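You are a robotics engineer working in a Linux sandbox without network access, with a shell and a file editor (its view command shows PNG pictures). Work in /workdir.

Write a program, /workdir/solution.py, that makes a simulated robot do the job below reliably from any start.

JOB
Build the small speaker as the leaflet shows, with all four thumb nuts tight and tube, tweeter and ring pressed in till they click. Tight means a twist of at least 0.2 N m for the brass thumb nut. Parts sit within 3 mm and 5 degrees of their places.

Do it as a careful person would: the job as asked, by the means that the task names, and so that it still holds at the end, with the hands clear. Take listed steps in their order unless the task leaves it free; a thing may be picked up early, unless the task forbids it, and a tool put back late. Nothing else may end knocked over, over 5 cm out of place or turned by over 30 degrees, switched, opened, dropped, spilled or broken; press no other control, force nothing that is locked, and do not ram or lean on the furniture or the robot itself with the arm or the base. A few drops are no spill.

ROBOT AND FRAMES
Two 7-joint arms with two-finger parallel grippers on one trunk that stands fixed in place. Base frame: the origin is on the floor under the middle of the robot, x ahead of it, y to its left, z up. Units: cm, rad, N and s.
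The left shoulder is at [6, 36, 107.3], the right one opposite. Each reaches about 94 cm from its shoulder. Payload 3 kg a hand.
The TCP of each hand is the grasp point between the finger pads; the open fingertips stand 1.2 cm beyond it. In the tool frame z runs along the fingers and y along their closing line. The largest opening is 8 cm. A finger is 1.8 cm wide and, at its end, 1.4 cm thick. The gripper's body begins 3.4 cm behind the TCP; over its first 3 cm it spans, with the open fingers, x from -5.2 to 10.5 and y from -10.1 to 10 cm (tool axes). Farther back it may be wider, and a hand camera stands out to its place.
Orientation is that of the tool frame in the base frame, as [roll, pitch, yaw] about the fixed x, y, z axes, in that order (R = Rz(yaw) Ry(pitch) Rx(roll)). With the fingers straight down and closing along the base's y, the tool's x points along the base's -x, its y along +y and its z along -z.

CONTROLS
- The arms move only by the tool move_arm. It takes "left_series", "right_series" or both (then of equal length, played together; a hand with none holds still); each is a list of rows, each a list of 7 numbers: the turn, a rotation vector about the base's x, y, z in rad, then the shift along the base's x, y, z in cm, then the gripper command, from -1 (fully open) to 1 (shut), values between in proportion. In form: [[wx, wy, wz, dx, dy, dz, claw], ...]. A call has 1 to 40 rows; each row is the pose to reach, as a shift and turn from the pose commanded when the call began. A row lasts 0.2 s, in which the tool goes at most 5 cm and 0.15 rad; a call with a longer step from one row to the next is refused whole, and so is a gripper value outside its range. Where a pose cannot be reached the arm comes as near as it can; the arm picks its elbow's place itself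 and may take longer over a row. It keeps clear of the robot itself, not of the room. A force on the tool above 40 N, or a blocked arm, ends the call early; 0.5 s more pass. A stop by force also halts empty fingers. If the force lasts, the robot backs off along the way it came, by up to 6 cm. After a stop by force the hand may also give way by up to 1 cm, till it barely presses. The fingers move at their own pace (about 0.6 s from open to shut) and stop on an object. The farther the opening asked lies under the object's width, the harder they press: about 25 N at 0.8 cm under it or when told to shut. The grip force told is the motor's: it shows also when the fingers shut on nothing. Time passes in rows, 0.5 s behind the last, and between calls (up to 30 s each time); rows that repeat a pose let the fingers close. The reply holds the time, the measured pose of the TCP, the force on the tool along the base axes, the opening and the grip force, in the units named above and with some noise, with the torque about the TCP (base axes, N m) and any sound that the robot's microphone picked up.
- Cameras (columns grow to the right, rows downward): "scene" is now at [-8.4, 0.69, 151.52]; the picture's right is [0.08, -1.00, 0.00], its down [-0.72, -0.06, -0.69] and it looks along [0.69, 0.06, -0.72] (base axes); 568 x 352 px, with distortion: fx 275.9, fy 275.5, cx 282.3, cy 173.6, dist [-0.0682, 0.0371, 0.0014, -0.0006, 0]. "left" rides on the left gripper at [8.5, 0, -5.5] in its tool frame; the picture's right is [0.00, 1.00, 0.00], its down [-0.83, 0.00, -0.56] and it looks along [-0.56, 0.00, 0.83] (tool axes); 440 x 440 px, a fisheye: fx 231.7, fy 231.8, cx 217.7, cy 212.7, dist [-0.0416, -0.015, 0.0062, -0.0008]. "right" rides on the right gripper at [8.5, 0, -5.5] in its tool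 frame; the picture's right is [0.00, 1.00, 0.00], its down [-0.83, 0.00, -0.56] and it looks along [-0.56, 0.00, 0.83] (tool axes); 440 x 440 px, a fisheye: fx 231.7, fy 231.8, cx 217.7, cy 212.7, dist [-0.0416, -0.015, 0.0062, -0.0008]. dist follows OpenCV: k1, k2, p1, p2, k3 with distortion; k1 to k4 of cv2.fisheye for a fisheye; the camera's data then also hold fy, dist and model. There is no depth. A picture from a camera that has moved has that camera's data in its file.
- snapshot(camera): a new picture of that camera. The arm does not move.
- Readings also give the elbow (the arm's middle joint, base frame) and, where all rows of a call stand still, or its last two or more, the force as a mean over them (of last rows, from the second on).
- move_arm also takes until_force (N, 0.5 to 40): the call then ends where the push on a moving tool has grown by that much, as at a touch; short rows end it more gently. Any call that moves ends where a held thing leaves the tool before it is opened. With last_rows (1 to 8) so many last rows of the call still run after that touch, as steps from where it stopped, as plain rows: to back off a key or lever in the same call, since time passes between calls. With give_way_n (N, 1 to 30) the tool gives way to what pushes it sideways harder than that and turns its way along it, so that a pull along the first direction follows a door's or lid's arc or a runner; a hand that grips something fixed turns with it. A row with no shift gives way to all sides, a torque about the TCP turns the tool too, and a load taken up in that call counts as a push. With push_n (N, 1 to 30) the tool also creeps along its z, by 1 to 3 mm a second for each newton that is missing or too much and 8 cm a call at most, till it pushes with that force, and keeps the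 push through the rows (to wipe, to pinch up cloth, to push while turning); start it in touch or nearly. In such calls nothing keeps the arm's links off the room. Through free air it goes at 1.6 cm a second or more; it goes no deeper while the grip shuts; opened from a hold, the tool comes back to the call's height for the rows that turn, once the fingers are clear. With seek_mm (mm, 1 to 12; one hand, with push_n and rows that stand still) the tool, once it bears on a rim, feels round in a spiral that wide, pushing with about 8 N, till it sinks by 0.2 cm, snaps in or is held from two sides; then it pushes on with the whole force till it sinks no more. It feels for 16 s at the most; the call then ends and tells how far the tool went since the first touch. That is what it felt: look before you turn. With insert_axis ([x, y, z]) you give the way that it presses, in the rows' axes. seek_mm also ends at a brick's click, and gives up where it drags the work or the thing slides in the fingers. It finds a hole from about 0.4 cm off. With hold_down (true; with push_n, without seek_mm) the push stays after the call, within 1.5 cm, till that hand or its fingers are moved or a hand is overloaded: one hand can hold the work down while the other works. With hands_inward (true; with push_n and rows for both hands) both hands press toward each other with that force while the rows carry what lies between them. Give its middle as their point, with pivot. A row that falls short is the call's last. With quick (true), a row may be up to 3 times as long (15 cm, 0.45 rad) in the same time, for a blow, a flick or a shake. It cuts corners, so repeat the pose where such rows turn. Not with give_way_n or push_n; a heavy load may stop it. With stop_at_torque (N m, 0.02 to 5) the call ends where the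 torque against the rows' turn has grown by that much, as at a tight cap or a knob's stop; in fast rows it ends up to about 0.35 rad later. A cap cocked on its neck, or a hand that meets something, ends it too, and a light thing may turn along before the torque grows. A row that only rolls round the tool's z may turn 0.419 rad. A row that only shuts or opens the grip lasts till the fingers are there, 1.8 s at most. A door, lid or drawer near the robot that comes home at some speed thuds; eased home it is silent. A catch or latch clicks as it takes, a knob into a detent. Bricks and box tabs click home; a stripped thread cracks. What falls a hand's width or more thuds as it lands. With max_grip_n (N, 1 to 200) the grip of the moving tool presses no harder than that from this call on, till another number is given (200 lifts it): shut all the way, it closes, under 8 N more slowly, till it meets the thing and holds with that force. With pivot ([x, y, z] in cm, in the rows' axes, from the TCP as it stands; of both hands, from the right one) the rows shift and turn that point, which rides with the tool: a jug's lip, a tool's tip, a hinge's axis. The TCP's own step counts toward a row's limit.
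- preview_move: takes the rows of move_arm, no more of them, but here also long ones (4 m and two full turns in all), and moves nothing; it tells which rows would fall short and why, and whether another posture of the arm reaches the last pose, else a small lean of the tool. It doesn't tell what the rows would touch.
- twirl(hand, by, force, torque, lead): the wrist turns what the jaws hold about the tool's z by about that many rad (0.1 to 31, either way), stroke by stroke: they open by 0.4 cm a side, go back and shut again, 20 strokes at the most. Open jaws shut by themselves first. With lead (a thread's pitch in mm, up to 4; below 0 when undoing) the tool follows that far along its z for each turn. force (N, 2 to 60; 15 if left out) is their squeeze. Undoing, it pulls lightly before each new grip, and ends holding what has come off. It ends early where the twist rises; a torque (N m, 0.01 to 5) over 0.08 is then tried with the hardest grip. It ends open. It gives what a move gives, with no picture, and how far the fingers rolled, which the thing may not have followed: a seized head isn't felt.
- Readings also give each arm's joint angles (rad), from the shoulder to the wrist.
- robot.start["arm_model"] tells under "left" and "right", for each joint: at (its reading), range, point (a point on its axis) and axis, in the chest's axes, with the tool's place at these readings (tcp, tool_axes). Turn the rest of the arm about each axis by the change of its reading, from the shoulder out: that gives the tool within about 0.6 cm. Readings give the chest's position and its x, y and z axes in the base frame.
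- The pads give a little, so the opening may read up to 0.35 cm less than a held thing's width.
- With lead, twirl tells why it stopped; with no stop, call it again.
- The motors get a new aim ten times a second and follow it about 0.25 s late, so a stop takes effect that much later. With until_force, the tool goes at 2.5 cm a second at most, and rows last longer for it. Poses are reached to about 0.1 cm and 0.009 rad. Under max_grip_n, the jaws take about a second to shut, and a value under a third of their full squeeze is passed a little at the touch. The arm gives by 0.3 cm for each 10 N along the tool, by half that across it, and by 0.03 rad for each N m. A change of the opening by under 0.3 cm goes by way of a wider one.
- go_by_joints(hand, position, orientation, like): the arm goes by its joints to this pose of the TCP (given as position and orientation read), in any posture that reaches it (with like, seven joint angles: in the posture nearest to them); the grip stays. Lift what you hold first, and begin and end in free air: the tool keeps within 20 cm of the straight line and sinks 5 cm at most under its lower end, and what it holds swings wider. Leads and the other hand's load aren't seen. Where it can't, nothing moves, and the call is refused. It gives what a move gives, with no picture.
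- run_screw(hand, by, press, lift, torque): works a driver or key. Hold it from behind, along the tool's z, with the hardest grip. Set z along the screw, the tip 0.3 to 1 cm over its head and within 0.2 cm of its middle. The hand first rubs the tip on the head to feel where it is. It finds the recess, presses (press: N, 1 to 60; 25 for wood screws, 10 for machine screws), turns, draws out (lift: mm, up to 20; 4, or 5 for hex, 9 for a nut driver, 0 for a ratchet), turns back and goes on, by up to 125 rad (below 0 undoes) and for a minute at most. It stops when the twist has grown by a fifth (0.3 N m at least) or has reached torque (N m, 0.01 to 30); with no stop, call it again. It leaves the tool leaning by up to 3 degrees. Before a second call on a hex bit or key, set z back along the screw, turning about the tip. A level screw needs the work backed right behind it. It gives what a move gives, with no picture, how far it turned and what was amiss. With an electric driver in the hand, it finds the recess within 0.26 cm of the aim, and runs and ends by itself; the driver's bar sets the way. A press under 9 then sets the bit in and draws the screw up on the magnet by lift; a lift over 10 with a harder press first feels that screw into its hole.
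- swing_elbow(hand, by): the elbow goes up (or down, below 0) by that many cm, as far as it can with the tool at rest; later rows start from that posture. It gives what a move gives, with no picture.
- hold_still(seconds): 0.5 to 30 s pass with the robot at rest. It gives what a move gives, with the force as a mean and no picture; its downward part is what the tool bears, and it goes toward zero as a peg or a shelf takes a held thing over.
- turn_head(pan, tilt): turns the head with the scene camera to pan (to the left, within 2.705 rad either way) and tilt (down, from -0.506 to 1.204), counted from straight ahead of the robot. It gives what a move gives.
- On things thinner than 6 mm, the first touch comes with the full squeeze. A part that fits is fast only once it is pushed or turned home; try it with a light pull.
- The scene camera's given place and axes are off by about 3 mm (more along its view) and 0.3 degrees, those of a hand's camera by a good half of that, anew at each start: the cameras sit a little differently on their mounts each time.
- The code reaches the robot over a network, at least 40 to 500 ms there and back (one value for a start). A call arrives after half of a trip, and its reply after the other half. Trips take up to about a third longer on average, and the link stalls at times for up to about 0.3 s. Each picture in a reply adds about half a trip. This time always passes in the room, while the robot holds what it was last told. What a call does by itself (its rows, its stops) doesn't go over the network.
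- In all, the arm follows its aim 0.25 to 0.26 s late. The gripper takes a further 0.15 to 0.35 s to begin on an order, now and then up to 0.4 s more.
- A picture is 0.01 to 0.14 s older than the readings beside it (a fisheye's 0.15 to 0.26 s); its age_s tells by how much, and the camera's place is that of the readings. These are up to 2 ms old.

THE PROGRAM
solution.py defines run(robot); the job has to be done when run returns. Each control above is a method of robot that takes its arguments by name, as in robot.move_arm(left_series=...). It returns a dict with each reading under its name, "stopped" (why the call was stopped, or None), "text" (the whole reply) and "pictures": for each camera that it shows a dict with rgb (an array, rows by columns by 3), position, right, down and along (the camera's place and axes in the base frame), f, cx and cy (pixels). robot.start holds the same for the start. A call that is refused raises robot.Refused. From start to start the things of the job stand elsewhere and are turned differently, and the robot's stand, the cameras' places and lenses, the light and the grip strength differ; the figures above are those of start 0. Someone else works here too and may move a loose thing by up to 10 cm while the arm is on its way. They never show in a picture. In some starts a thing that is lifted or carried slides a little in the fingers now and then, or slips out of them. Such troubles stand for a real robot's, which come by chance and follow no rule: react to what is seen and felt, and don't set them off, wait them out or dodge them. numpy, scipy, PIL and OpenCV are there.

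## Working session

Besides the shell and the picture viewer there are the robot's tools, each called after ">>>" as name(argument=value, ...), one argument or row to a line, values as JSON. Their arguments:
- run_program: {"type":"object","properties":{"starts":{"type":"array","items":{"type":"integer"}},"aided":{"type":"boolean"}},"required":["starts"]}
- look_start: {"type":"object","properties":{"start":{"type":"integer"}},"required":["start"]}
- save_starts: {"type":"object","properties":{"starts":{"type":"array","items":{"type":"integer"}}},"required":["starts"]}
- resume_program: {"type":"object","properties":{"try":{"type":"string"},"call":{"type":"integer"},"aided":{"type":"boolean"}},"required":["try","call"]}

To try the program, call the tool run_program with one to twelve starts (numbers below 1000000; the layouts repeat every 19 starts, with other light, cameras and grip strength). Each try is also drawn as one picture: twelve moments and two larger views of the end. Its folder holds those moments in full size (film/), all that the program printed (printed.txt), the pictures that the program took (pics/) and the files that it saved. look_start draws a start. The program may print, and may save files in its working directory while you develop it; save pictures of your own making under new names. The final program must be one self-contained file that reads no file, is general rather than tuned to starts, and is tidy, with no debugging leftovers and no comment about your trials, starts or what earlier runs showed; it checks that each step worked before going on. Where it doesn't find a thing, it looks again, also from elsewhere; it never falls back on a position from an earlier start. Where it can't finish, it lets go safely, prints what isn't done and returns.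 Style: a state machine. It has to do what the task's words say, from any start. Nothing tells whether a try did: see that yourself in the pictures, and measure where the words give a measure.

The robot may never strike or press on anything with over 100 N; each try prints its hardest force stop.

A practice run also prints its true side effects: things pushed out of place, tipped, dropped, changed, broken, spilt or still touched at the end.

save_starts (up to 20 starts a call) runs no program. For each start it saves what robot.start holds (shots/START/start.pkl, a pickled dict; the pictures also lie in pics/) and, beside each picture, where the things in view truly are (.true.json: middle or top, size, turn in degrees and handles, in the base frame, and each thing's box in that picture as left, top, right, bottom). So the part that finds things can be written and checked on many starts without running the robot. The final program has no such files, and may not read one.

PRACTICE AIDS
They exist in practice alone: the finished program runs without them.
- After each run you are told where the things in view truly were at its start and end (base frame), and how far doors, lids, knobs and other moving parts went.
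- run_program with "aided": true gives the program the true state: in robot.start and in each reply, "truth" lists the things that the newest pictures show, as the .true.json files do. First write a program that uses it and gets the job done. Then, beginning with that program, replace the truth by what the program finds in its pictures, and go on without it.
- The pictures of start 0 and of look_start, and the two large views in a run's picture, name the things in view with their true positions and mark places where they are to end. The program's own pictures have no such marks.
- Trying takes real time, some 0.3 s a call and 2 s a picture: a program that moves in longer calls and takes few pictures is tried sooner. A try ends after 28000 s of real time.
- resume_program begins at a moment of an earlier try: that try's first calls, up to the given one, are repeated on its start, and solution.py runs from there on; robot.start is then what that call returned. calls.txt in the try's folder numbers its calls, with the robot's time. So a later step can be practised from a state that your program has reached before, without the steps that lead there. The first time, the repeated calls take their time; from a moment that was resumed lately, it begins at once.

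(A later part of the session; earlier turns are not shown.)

```bash
cd /workdir; ls dev dev/src; wc -l dev/src/*.py; cat dev/tr.sh dev/cut.sh
```

```text
dev:
a.py
b.py
build.py
cal.pkl
cal.py
cam.py
collect.py
cut.sh
data.py
ed.py
errs.py
fake.py
fakes.sh
fp.pkl
lib.py
mk.sh
mont.py
moves.py
parts.py
rec.py
rr.sh
src
src_021
t.py
t_cab.py
t_cab2.py
t_close.py
t_dbg.py
t_far.py
t_nut.py
t_nut2.py
t_nut3.py
t_pad.py
t_pad2.py
t_pad3.py
t_pad4.py
t_right.py
t_survey.py
t_tube.py
t_w.py
tab.py
tr.sh
wrap.py
x1.py
x2.py
x3.py
x4.py
x5.py
x6.py
x7.py
x8.py
xA.py
xB.py
x_base.py
xlib.py

dev/src:
10_geometry.py
20_solids.py
30_views.py
40_fit.py
50_search.py
60_arms.py
70_bench.py
75_plans.py
80_job.py
   103 dev/src/10_geometry.py
   189 dev/src/20_solids.py
   168 dev/src/30_views.py
   150 dev/src/40_fit.py
   182 dev/src/50_search.py
   165 dev/src/60_arms.py
   220 dev/src/70_bench.py
   286 dev/src/75_plans.py
   567 dev/src/80_job.py
  2030 total
#!/bin/bash
# troubles of a run
for d in /workdir/runs/$1_start*; do echo -n "${d##*_}: "; grep PRINT $d/log.txt | cut -c7-70 | sed -E 's/Not done.*/NOT DONE/; s/ the / /g; s/right /R /; s/left /L /; s/ calls.*//' | uniq -c | sed -E 's/^ +1 //; s/^ +//' | tr '\n' ';'; echo " slides $(grep -c '== slide' $d/log.txt) setdowns $(grep -c '== set_down' $d/log.txt) nudges $(grep -c '== nudge' $d/log.txt) seeks $(grep -c seek_mm $d/log.txt) $(grep -o "HEARD [a-z, ]*" $d/log.txt | cut -c7- | tr -d '\n')"; done
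#!/bin/bash
# cut.sh run start 'regex' n [skip]
awk "/$3/{c++} c>${5:-0}" /workdir/runs/$1_start$2/log.txt | head -$4 | sed -E 's/ +/ /g; s/\[ /[/g; s/move_ //; s/the force on the tool changed by as much as was asked/force/; s/until_force/uf/; s/-?0\. /0 /g; s/ T-?0\.0[0-4]//' | cut -c1-${W:-190}
```

```bash
cd /workdir; cat dev/src/80_job.py
```

```text
# ---------------------------------------------------------------- the job, as a state machine

SEATED, TIGHT = 0.12, 0.2  # N m at which a nut bears on the woofer, and at which it is tight
THREAD_PITCH = 0.1
PATIENCE = 10  # troubles borne on one step
CLICKING = (TUBE, TWEETER, RING)


class Job:
    """Each state is a method that does one thing, checks it, and returns the next state or raises Trouble."""

    def __init__(self, robot):
        self.robot = robot
        self.readings = {**robot.start, "clicks": 0}
        self.arms = [Arm(robot, self.readings, side) for side in ("right", "left")]
        self.bench = Bench()
        self.planner = Planner(self.bench, self.arms)
        self.step = self.part = self.grasp = self.goal = None
        self.begin_step()

    def begin_step(self):
        self.troubles = self.rounds = self.searches = self.surveys = self.tries = self.nudges = 0
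        self.failed_grasps = []
        self.waiting = []
        self.readings["clicks"] = 0

    def run(self):
        state = self.find_bench
        while state:
            try:
                state = state()
            except (Trouble, self.robot.Refused) as trouble:
                print(f"{self.step.title if self.step else 'start'}: {trouble}")
                self.troubles += 1
                if state in (self.locate, self.pick) and self.grasp:
                    self.failed_grasps.append(self.grasp)
                state = self.recover if self.troubles <= PATIENCE else self.finish if state != self.finish else None
        undone = [step.title for step in self.bench.steps if not step.done]
        print("Not done: " + ", ".join(undone) if undone else "The speaker is built.")

    # ---- moving and looking

    @property
    def place(self):
        return self.bench.cabinet @ self.step.place

    def use(self, arm):
        if arm is not self.arm:
            self.park()
            self.arm = arm

    def park(self):
        self.travel(self.arm.rest)

    def travel(self, goal, rest=0):
        """Go over everything to the goal, and by feel where it lies close to something."""
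        arm = self.arm
        waypoints = route(arm, goal, self.bench.terrain())
        high = waypoints[-1].p[2] > goal.p[2] + 0.1
        if arm.move(*waypoints, rest=0 if high else rest) or high and arm.feel(goal):
            raise Trouble("the hand met something on its way")

    def look_from(self, pose):
        self.arm.opening = 8.0
        self.travel(pose, rest=2)
        return self.arm.look()

    def look_at(self, target, offset, turns):
        """Pictures of the target, one for each of these turns of the hand."""
        terrain, arm = self.bench.terrain(), self.arm
        return [self.look_from(vantage(arm, target, arm.bearing(target) - arm.sign * (t + np.array([0, 0.3, -0.3])),
                                       terrain, offset)) for t in turns]

    def nearest_arm(self, point):
        return min(self.arms, key=lambda arm: norm(point - arm.shoulder) - 4 * (arm is self.arm))

    def sight_cabinet(self, views):
        """Bring the cabinet's pose up to date; False if the pictures don't show it where it was."""
        bench, arm = self.bench, self.arm
        others = bench.loose_bodies() + ([(arm.load.kind.solid, views[-1].tool @ arm.held)] if arm.load else [])
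        riders = [(solid, place) for solid, place in bench.fittings if solid is not PAD]
        pose = fit(bench.housing, bench.cabinet, views, others, ON_GROUND, (9, 5, 2.5, 2), riders)
        if edge_support(bench.housing, pose, views, others + [(solid, pose @ place) for solid, place in riders]) < 0.3:
            return False
        bench.cabinet = pose.levelled().at_height(bench.cabinet.p[2])
        return True

    def sight_load(self, view):
        """Bring up to date how the load sits in the fingers."""
        solid, before = self.arm.load.kind.solid, view.tool @ self.arm.held
        spin = 0.05 if solid is BOARD else 0.01
        sag = 0.02 * (solid is BAFFLE)
        firm = stiffness((0.2, 0.03, 0.01 + 5 * sag), (0.002 + sag, 0.002 + sag, spin), view.tool.R)
        slack = stiffness((0.5, 0.03, 0.5), (0.005, 0.25, 3 * spin), view.tool.R)
        best = Sighting(solid, fit(solid, before, [view], belief=firm), [view])
        slips = [(0, 0)] if best.good else itertools.product((0, 0.4), (0, 0.2, -0.2, 0.45, -0.45))
        starts = [view.tool @ PINCH @ Pose(UP * z, turn(EY * a)) @ PINCH.inverse() @ self.arm.held for z, a in slips]
        slid = max((sight(solid, start, [view], belief=slack) for start in starts), key=lambda seen: seen.edges + seen.colour)
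        if slid.edges + slid.colour > best.edges + best.colour + 0.15:
            best = slid
        self.arm.held = view.tool.inverse() @ best.pose

    def let_go(self, play):
        """Open the fingers by this much; the load is then a loose part again."""
        arm = self.arm
        if arm.load:
            arm.load.pose = arm.pose @ arm.held
            arm.load = None
        arm.grip(arm.gap + play)

    # ---- states: getting to know the bench

    def find_bench(self):
        for arm in self.arms[::-1]:
            arm.move(arm.pose.at_height(max(arm.pose.p[2], 100)), arm.rest)
        for gaze in (None, (0, 0.8), (0.3, 0.9), (-0.3, 0.9), (0, 0.55), (0, 1.1)):
            if gaze:
                self.arm.call("turn_head", pan=gaze[0], tilt=gaze[1])
            if self.bench.find_from_afar(View(self.robot.snapshot(camera="scene")["pictures"]["scene"], Camera())):
                return self.survey
        raise Trouble("the cabinet and the baffle are not in sight")

    def calibrate_camera(self):
        """Learn how this arm's camera sits from pictures of the baffle and the cabinet, and find both more exactly."""
        arm, bench = self.arm, self.bench
        baffle = bench.loose("baffle")[0]
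        views = []
        for yaw, lean, eye in ((0, 0.3, (-17, 3, 17)), (0, -0.45, (0, 0, 21)), (-1.3, -0.2, (-2, 6, 21)),
                               (-2.6, -0.2, (6, 3, 22)), (-0.5, 0, (6, 0, 24))):
            pose = Pose(R=turn(UP * yaw * arm.sign) @ turn(-EY * lean) @ DOWN)
            pose = pose.shifted(baffle.pose.p + np.multiply(eye, (1, arm.sign, 1)) - pose(CAMERA_MOUNT.p))
            views.append(self.look_from(arm.within_reach(pose)))
        seen = best_pose(BAFFLE, [baffle.pose.R, baffle.pose.R @ turn(UP * math.pi)], baffle.pose.p, views[1:4],
                         radius=2, heights=(-1.6, -0.8, 0, 0.8), belief=LEVEL)
        drift = seen.pose.p - baffle.pose.p
        cabinet = fit(CABINET, bench.cabinet.shifted(drift), views, belief=ON_GROUND, reaches=(8, 4))
        cabinet, pose = calibrate(arm.camera, views, [(CABINET, cabinet), (BAFFLE, seen.pose)])
        if min(edge_support(BAFFLE, pose, [view]) for view in views[:4]) < 0.4:
            arm.camera.seat = Pose()
            raise Trouble("the pictures of the baffle disagree")
        balance(arm.camera, views, pose)
        bench.mat = bench.mat.shifted(cabinet.p - bench.cabinet.p)
        bench.cabinet, baffle.pose = cabinet, pose

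    def survey_views(self, variant):
        """Pictures of this arm's side of the table, each variant from other places."""
        arm = self.arm
        spots = [(-4.5, 20), (4.5, 33), (-4.5, 44), (-13.5, 33)] + [(-13, 6), (9, 10)] * (variant > 0)
        yaw = -arm.sign * (0, 0.9, -0.5, 1.8)[variant % 4]
        return [self.look_from(arm.within_reach(tool_pose(self.bench.mat([x, y * arm.sign, 26 - 2 * (variant % 3)]), yaw)))
                for x, y in spots]

    def survey(self):
        bench = self.bench
        views, levels = [], []
        for arm in self.arms:
            self.use(arm)
            self.calibrate_camera()
            levels.append(bench.cabinet.p[2])
            views += self.survey_views(0)
        bench.cabinet = bench.cabinet.levelled().at_height(np.mean(levels))
        bench.mat = fit(MAT, bench.mat.at_height(np.mean(levels)), views, bench.bodies(), ON_GROUND)
        bench.find_parts(views, bench.mat.p, TABLE, KINDS.values())
        return self.choose

    def find_cabinet(self):
        """The cabinet is not where it was: look for it from the head."""
        bench = self.bench
        self.travel(self.arm.rest.at_height(bench.mat.p[2] + 22))
        view = View(self.robot.snapshot(camera="scene")["pictures"]["scene"], Camera())
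        seen = sweep(bench.housing, bench.cabinet, [view])
        if seen.edges > 0.3:
            bench.cabinet = seen.pose.at_height(bench.cabinet.p[2])
        raise Trouble("the cabinet had to be looked for")

    def search(self):
        """Look for a missing part: where it was last, then all over the table."""
        bench, part = self.bench, self.part
        self.searches += 1
        if part.last_seen is not None and self.searches % 3:
            spot, part.last_seen = part.last_seen, None
            spot = np.append(spot[:2], bench.terrain().height(spot, 1.5))
            self.use(self.nearest_arm(spot))
            views = self.look_at(spot, (5, 0, 16), (-0.5, 0.7))
            self.sight_cabinet(views)
            fallen_in = Sighting(part.kind.solid, self.place, views, bench.bodies())
            if part.kind is self.step.kind and fallen_in.good:
                part.pose = self.place
            elif part.kind.solid is BAFFLE:
                seen = sweep(BAFFLE, Pose(spot + UP * 0.4, bench.cabinet.R), views, bench.bodies())
                part.pose = seen.pose if seen.fair else None
            for on_top in (False, True):
                bench.find_parts(views, spot, 15, [part.kind], on_top)
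            return self.choose
        self.surveys += 1
        for arm in sorted(self.arms, key=lambda arm: arm is not self.arm):
            self.use(arm)
            views = self.survey_views(self.surveys)
            for on_top in (False, True):
                bench.find_parts(views, bench.mat.p, TABLE + 6 * (self.surveys > 1), [part.kind], on_top)
            if part.pose:
                return self.choose
        self.troubles += 2
        raise Trouble(f"a {part.kind.name} is nowhere to be seen")

    # ---- states: taking a part

    def plan_grasp(self, favourite=None):
        self.grasp = self.planner.grasp(self.part, None if self.waiting else self.step, favourite, self.failed_grasps,
                                        [grasp.part for grasp in self.waiting])
        return self.grasp

    def choose(self):
        """Go for the part of the next step, or for what has to be moved out of its way."""
        self.step = next((step for step in self.bench.steps if not step.done), None)
        self.rounds += 1
        if not self.step or self.rounds > 2 * PATIENCE:
            return self.finish
        self.part = self.bench.part_for(self.step)
        if not self.part.pose:
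            return self.search
        self.waiting = []
        while self.plan_grasp() and self.grasp.blockers:
            self.waiting.append(self.grasp)
            self.part = self.grasp.blockers[0]
        return self.slide_cabinet if self.grasp and not self.grasp.ready else self.locate

    def slide_cabinet(self):
        """Draw the cabinet over the mat, into reach or out of the hand's way."""
        bench, shift = self.bench, self.grasp.shift
        arm, grip, opening = max(self.planner.handles(), key=lambda handle: min(
            handle[0].spare_reach((bench.cabinet @ handle[1]).shifted(by)) for by in (0, shift)))
        self.use(arm)
        arm.opening = opening
        self.travel((bench.cabinet @ grip).shifted(UP * 4), rest=2)
        if not self.sight_cabinet([arm.look()]):
            return self.find_cabinet
        goal = bench.cabinet @ grip
        arm.move(goal.shifted(UP * 2), pace=1)
        arm.feel(goal)
        if norm(arm.pose.p - goal.p) > 0.3:
            raise Trouble("the fingers missed their hold on the cabinet")
        arm.grip(0)
        if arm.gap > 0.7:
            arm.move(arm.pose.shifted(shift), pace=0.6)
            bench.cabinet = bench.cabinet.shifted(flat(arm.pose.p - goal.p))
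        arm.grip(arm.gap + 0.7)
        arm.move(arm.pose.shifted(UP * 2), arm.pose.shifted(UP * 6), pace=1.5, rest=1)
        return self.choose if self.sight_cabinet([arm.look()]) else self.find_cabinet

    def sight_part(self, views):
        """Bring the part's pose up to date; False if the last picture doesn't show it there."""
        part, solid = self.part, self.part.kind.solid
        others = self.bench.bodies(part)
        seen = sight(solid, part.pose, views, others)
        if not seen.good or seen.pose.tilt > 0.3 and len(views) < 3:
            foot = np.append(part.pose(solid.middle)[:2], part.pose(solid.creases[0])[:, 2].min())
            seen = max(seen, identify(part.kind, foot, views, others))
        if solid in (NUT, RING):
            seen = max(seen, sight(solid, overturned(solid, seen.pose), views, others))
        last = Sighting(solid, seen.pose, views[-1:], others)
        if not seen.fair or last.shown > 0.4 and (last.colour < 0.55 or last.edges < 0.2):
            part.last_seen, part.pose = part.pose.p, None
            return False
        off = seen.middle - self.place(solid.middle)
        if part.kind is not self.step.kind or seen.pose.tilt > 0.4 or off[2] > 0.17 or norm(flat(off)) > 0.5:
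            part.pose = self.bench.settle(part, seen, views)
        elif solid is PAD:
            part.pose = sight(solid, seen.pose.levelled().at_height(self.place.p[2]), views, others, ON_GROUND).pose
        else:
            part.pose = standing(self.place.p, seen.pose.yaw)  # so low, its pegs, studs or hole leave it no play
        return True

    def next_in_place(self):
        """The state that goes on with the part where it lies; None if it has to be picked up."""
        part, solid = self.part, self.part.kind.solid
        off = self.place.inverse() @ part.pose
        if solid is NUT and norm(flat(off.p)) < 0.35 and off.tilt < 0.15 and off.p[2] < 0.5:
            self.goal = tool_pose(self.place(UP * off.p[2] + self.step.kind.grip.p))
            return self.reach_nut
        if solid is PAD and self.bench.carries(part) and off(solid.middle)[2] < 2.3:
            return self.nudge_pad
        if self.step.misfit(self.bench.cabinet, part.pose) < 1:
            return self.press if solid in CLICKING else self.check
        return None

    def locate(self):
        """Look at the part from close by, last from where the hand goes in."""
        part, grasp = self.part, self.grasp
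        top = part.pose(part.kind.solid.middle) + UP * part.kind.solid.middle[2]
        self.use(grasp.arm if grasp else self.nearest_arm(top))
        arm = self.arm
        if grasp:
            yaws = arm.lean_and_yaw(grasp.pose)[1] + np.array([0.9, -0.9, 1.4, -1.4, 0.55, -0.55]) * arm.sign
            views = [self.look_from(vantage(arm, top, yaws, self.bench.terrain(), (2, 0, 7)))]
            views.append(self.look_from(grasp.approach))
        else:
            views = self.look_at(top, (3, 0, 8), (-0.5, 0.6))
        for _ in range(3):
            if not self.sight_part(views):
                raise Trouble(f"the {part.kind.name} is not where it was")
            if not self.waiting and self.next_in_place():
                return self.next_in_place()
            grasp = self.plan_grasp(grasp)
            if not grasp:
                raise Trouble(f"the {part.kind.name} cannot be gripped as it lies")
            if not grasp.ready:
                return self.choose
            if norm(grasp.arm.pose.p - grasp.approach.p) < 1.5 and grasp.arm.pose.angle_to(grasp.pose) < 0.3:
                break
            self.use(grasp.arm)
            views.append(self.look_from(grasp.approach))
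        return self.pick

    def pick(self):
        arm, part, grasp = self.arm, self.part, self.grasp
        arm.opening = grasp.opening
        arm.move(grasp.approach.toward(grasp.pose, 0.4), pace=1.2)
        if arm.feel(grasp.pose):
            arm.move(arm.pose.shifted(UP * 0.06))
        miss = arm.pose.local(grasp.pose.p)
        if norm(miss) > 0.4 or arm.pose.angle_to(grasp.pose) > 0.05:
            raise Trouble(f"the fingers did not get around the {part.kind.name}")
        arm.grip(0)
        if not -grasp.slack < arm.gap - grasp.width < 0.25:
            raise Trouble(f"the fingers did not shut on the {part.kind.name} as planned")
        arm.load, arm.held, arm.held_gap, part.pose = part, grasp.held.shifted(miss * [1, 0, 1]), arm.gap, None
        self.tries = 0
        arm.move(arm.pose.shifted(UP * 2), pace=0.8)
        return self.carry if grasp.direct else self.set_down

    def set_down(self):
        """Stand the load on a free spot, to be taken anew."""
        arm, part = self.arm, self.arm.load
        self.sight_load(arm.look())
        goal = (self.planner.set_down_pose(arm, self.grasp.taker, self.waiting) or self.planner.set_down_pose(arm, arm, [])
                or self.grasp.pose)
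        self.travel(goal.shifted(UP * 1.6))
        arm.feel(goal.shifted(-UP * 0.4), pace=0.3, force=3)
        self.let_go(1.5)
        if part.pose.tilt < 0.5:
            part.pose = part.pose.levelled().at_height(self.bench.mat.p[2])
        arm.move(arm.pose.shifted(UP - 2 * arm.pose.axis), pace=0.8)
        return self.choose

    # ---- states: fitting a part

    def carry(self):
        """Hold the part just above its place and line it up by sight; the baffle is first tipped to see past it."""
        arm, kind = self.arm, self.step.kind
        above = UP * (kind.entry + 0.9)
        if kind.solid is BAFFLE:
            self.travel(seat(arm, kind, self.place, arm.held).shifted(UP * 12).turned(-EY * 0.6), rest=2)
            if not self.sight_cabinet([arm.look()]):
                return self.find_cabinet
        for _ in range(3):
            self.travel(seat(arm, kind, self.place, arm.held).shifted(above), rest=2)
            view = arm.look()
            self.sight_load(view)
            if kind.solid is not BAFFLE and not self.sight_cabinet([view]):
                return self.find_cabinet
            self.goal = seat(arm, kind, self.place, arm.held).shifted(arm.pose.p - view.tool.p)
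            lean = norm(arm.lean_and_yaw(self.goal)[0])
            if kind.solid in (BOARD, NUT) and (lean > 0.05 or abs(arm.held.p[0]) > 0.4) or lean > 0.25:
                return self.set_down
            if norm(flat(self.goal.p - arm.pose.p)) < 0.7 and arm.pose.angle_to(self.goal) < 0.06:
                arm.move(self.goal.shifted(above - UP * 0.4), pace=0.5)
                return {PAD: self.lay_in, NUT: self.start_nut}.get(kind.solid, self.insert)
        raise Trouble("the part could not be lined up")

    def lower(self, goal, slack):
        """Lower the load by feel till it is within the slack of the goal, or clicks; True if it got there."""
        arm = self.arm
        sought = False
        for _ in range(6):
            before = arm.pose.p[2]
            arm.feel(goal.shifted(-UP * slack), pace=0.5 if before > goal.p[2] + 4.5 else 0.3)
            if arm.pose.p[2] < goal.p[2] + slack or self.readings["clicks"] > 0:
                return True
            if before - arm.pose.p[2] < 0.1:
                if sought:
                    return False
                arm.move(arm.pose, rest=1, push_n=5, seek_mm=3)
                goal, sought = Pose(arm.pose.p, goal.R).at_height(goal.p[2]), True
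        return False

    def lay_in(self):
        """The end wall leaves the fingers no room near the floor, so a pad is let go as low as they get."""
        goal = self.goal.at_height(self.bench.cabinet.p[2] + RIM - 0.4)
        self.arm.feel(goal)
        if self.arm.pose.p[2] > goal.p[2] + 0.6:
            raise Trouble("the pad caught on something")
        self.let_go(0.4)
        return self.check

    def nudge_pad(self):
        """Draw a pad over the cabinet's floor toward its place, under the fingertips."""
        self.use(self.nearest_arm(self.place.p))
        arm = self.arm
        arm.opening = 0.8
        path = self.planner.drag_path(arm, self.part, self.place)
        self.nudges += 1
        if not path or self.nudges > PATIENCE:
            raise Trouble("the pad cannot be drawn to its place")
        self.travel(path[0].shifted(UP * 0.7))
        arm.feel(path[0].shifted(-UP * 0.4), pace=0.15, force=1.5)
        if abs(arm.pose.p[2] - path[0].p[2]) > 0.35:
            raise Trouble("the fingertips missed the pad")
        arm.move(*[pose.at_height(arm.aim.p[2] - 0.08) for pose in path], pace=0.15, push_n=2)
        arm.move(arm.pose.shifted(UP), pace=0.5)
        self.part.pose = path[-1] @ path[0].inverse() @ self.part.pose
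        return self.check

    def insert(self):
        solid = self.step.kind.solid
        if not (self.lower(self.goal.shifted(UP * 0.6), 0.15) if solid is RING else self.lower(self.goal, 0.4)):
            raise Trouble("the part does not go down into its place")
        self.let_go(0.8)
        return self.press if solid in CLICKING else self.check

    def touch_home(self, step, force):
        """Press a clicking part with the fingertips; a tweeter under its ring is held by the flange instead."""
        arm, kind = self.arm, step.kind
        covered = kind.solid is TWEETER and self.step.kind.solid is RING
        top, arm.opening = {TUBE: (4.47, 2.2), TWEETER: (2.45, 3.0), RING: (1.28, 3.2)}[kind.solid]
        if covered:
            top, arm.opening = 1.85, 5.6
        goal = tool_pose(self.bench.cabinet(step.place.p + UP * (top + 1.2)), self.bench.cabinet.yaw)
        self.travel(goal.shifted(UP * 3.6))
        if covered:
            arm.feel(goal)
            arm.grip(0, max_grip_n=10)
            if self.readings["clicks"] < 1:
                arm.feel(goal.shifted(-UP * 0.4), pace=0.1, force=force)
            arm.grip(5.6, max_grip_n=200)
        else:
            arm.feel(goal.shifted(UP * 0.8))
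            arm.feel(goal.shifted(-UP * (0.3 + 0.05 * force)), pace=0.15, force=force)
        arm.move(arm.pose.shifted(UP * 3.5), pace=1)

    def press(self):
        """Press the part in till it clicks; if a catch pops open meanwhile, press the parts before it again too."""
        steps = [step for step in self.bench.steps[::-1] if step.kind.solid in CLICKING and (step.done or step is self.step)]
        self.arm.move(self.arm.pose.shifted(UP * 2.5), pace=1)
        for force, step in itertools.product((4, 7, 12), steps):
            if self.readings["clicks"] > 0:
                break
            self.touch_home(step, force)
        if self.readings["clicks"] < 1:
            raise Trouble("no click was heard")
        return self.check

    def start_nut(self):
        """Set the nut on its stud, turn it into the thread under a light push, and try it with a pull."""
        arm = self.arm
        if not self.lower(self.goal.shifted(UP * (STUD_TOP - 0.35 - self.step.place.p[2])), 0.25):
            raise Trouble("the nut does not find its stud")
        axis = Pose(arm.pose(arm.held.p))
        arm.move(*[axis @ standing([0, 0, 0], -a) @ axis.inverse() @ arm.pose for a in np.linspace(0, 2 * ROLL, 20)[1:]], push_n=4)
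        self.goal = tool_pose(arm.pose(arm.held.p * [1, 1, 0]), arm.lean_and_yaw(arm.pose)[1])
        if not arm.feel(arm.pose.shifted(UP * 0.9), pace=0.1, force=8) or arm.pose.p[2] > self.goal.p[2] + 0.25:
            raise Trouble("the nut did not catch its thread")
        self.let_go(0.9)
        arm.move(self.goal)
        return self.spin_nut

    def reach_nut(self):
        """Put the open fingers around a nut that is on its thread already."""
        self.use(self.nearest_arm(self.goal.p))
        self.arm.opening = self.step.kind.width + 0.9
        self.travel(self.goal)
        return self.spin_nut

    def wind_back(self, yaw):
        """Open the fingers and turn them back around the nut, to this yaw from the wrist's middle."""
        arm = self.arm
        arm.opening = self.step.kind.width + 0.9
        shift = self.goal.p - arm.aim.p
        back = arm.lean_and_yaw(arm.aim)[1] - arm.middle_yaw(self.goal.p) - yaw
        arm.play([arm.row(), arm.row(shift=shift), *arm.roll_rows(back, shift=shift)], max_grip_n=200)

    def spin_nut(self):
        """Run the nut down in long strokes, with a grip so light that it slips before the thread is strained."""
        arm, kind = self.arm, self.step.kind
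        lowest = self.place(kind.grip.p)[2]
        for _ in range(11):
            self.goal = self.goal.at_height(max(lowest, self.goal.p[2] - THREAD_PITCH * ROLL / math.pi))
            self.wind_back(ROLL)
            arm.opening = 0
            stopped = arm.play([arm.row(), *arm.roll_rows(2 * ROLL)], max_grip_n=15, stop_at_torque=SEATED)["stopped"]
            if abs(arm.gap - kind.width) > 0.4:
                raise Trouble("the nut is not between the fingers")
            if stopped:
                return self.tighten
        raise Trouble("the nut does not come to bear")

    def tighten(self):
        """Turn the nut slowly, with the full grip, till it has stood up to the twist twice.

        The stop counts from the twist at the call's start. A weak grip may slip, so later strokes ask a little less."""
        arm = self.arm
        for twist in np.linspace(TIGHT + 0.08, TIGHT + 0.03, 4):
            self.wind_back(1.5)
            arm.grip(0)
            strokes = (arm.play(arm.roll_rows(1.25, step=0.07), stop_at_torque=max(0.1, twist - arm.twist)) for _ in range(2))
            if all("torque" in str(reply["stopped"]) for reply in strokes):
                arm.grip(self.step.kind.width + 0.9)
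                self.part.pose = self.place
                return self.check
        raise Trouble("the nut did not come tight")

    def check(self):
        """See that the part sits in its place."""
        bench, part, arm = self.bench, self.part, self.arm
        solid = part.kind.solid
        top = self.place(UP * solid.high[2])
        yaw = arm.lean_and_yaw(arm.pose)[1]
        arm.move(arm.pose.at_height(max(arm.pose.p[2] + 1, top[2] + 2.5, bench.cabinet.p[2] + RIM + 1.5)), pace=1.5)
        views = [self.look_from(vantage(arm, top, (yaw, 0), bench.terrain(), (7.5 if solid is PAD else 3, 0, 8)))]
        self.sight_cabinet(views)
        seen = sight(solid, self.place, views, bench.bodies(part), ON_GROUND)
        if seen.edges > 0.47 and seen.colour > 0.82 and (solid is PAD or self.step.misfit(bench.cabinet, seen.pose) < 1):
            part.pose = seen.pose
        else:
            views += self.look_at(top, (5, 0, 9), (0.9,))
            self.sight_cabinet(views)
            part.pose = part.pose if self.nudges else self.place
            if not self.sight_part(views):
                raise Trouble("the part is not to be seen in its place")
        misfit = self.step.misfit(bench.cabinet, part.pose)
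        if misfit > min(1, 0.65 + 0.1 * self.nudges) and self.next_in_place() == self.nudge_pad:
            return self.nudge_pad
        if misfit > 1:
            raise Trouble("the part does not sit in its place")
        self.step.done = True
        bench.parts.remove(part)
        self.begin_step()
        return self.choose

    # ---- states: trouble and the end

    def recover(self):
        """Get clear; then try again with the load, or begin the step anew."""
        arm = self.arm
        if not self.step:
            return self.find_bench
        if not arm.load and arm.opening < 1:
            arm.grip(arm.gap + 0.8, max_grip_n=200)
        if arm.load and arm.feel(arm.pose.shifted(UP * 1.5), force=7):
            self.let_go(0.8)
        arm.move(arm.pose.shifted(UP * 3), pace=1)
        self.tries += 1
        if arm.load:
            return self.carry if self.grasp.direct and self.tries < 3 else self.set_down
        return self.choose

    def finish(self):
        if self.arm.load:
            self.set_down()
        if self.bench.mat:
            self.let_go(0.5)
            self.park()


def run(robot):
    Job(robot).run()
```

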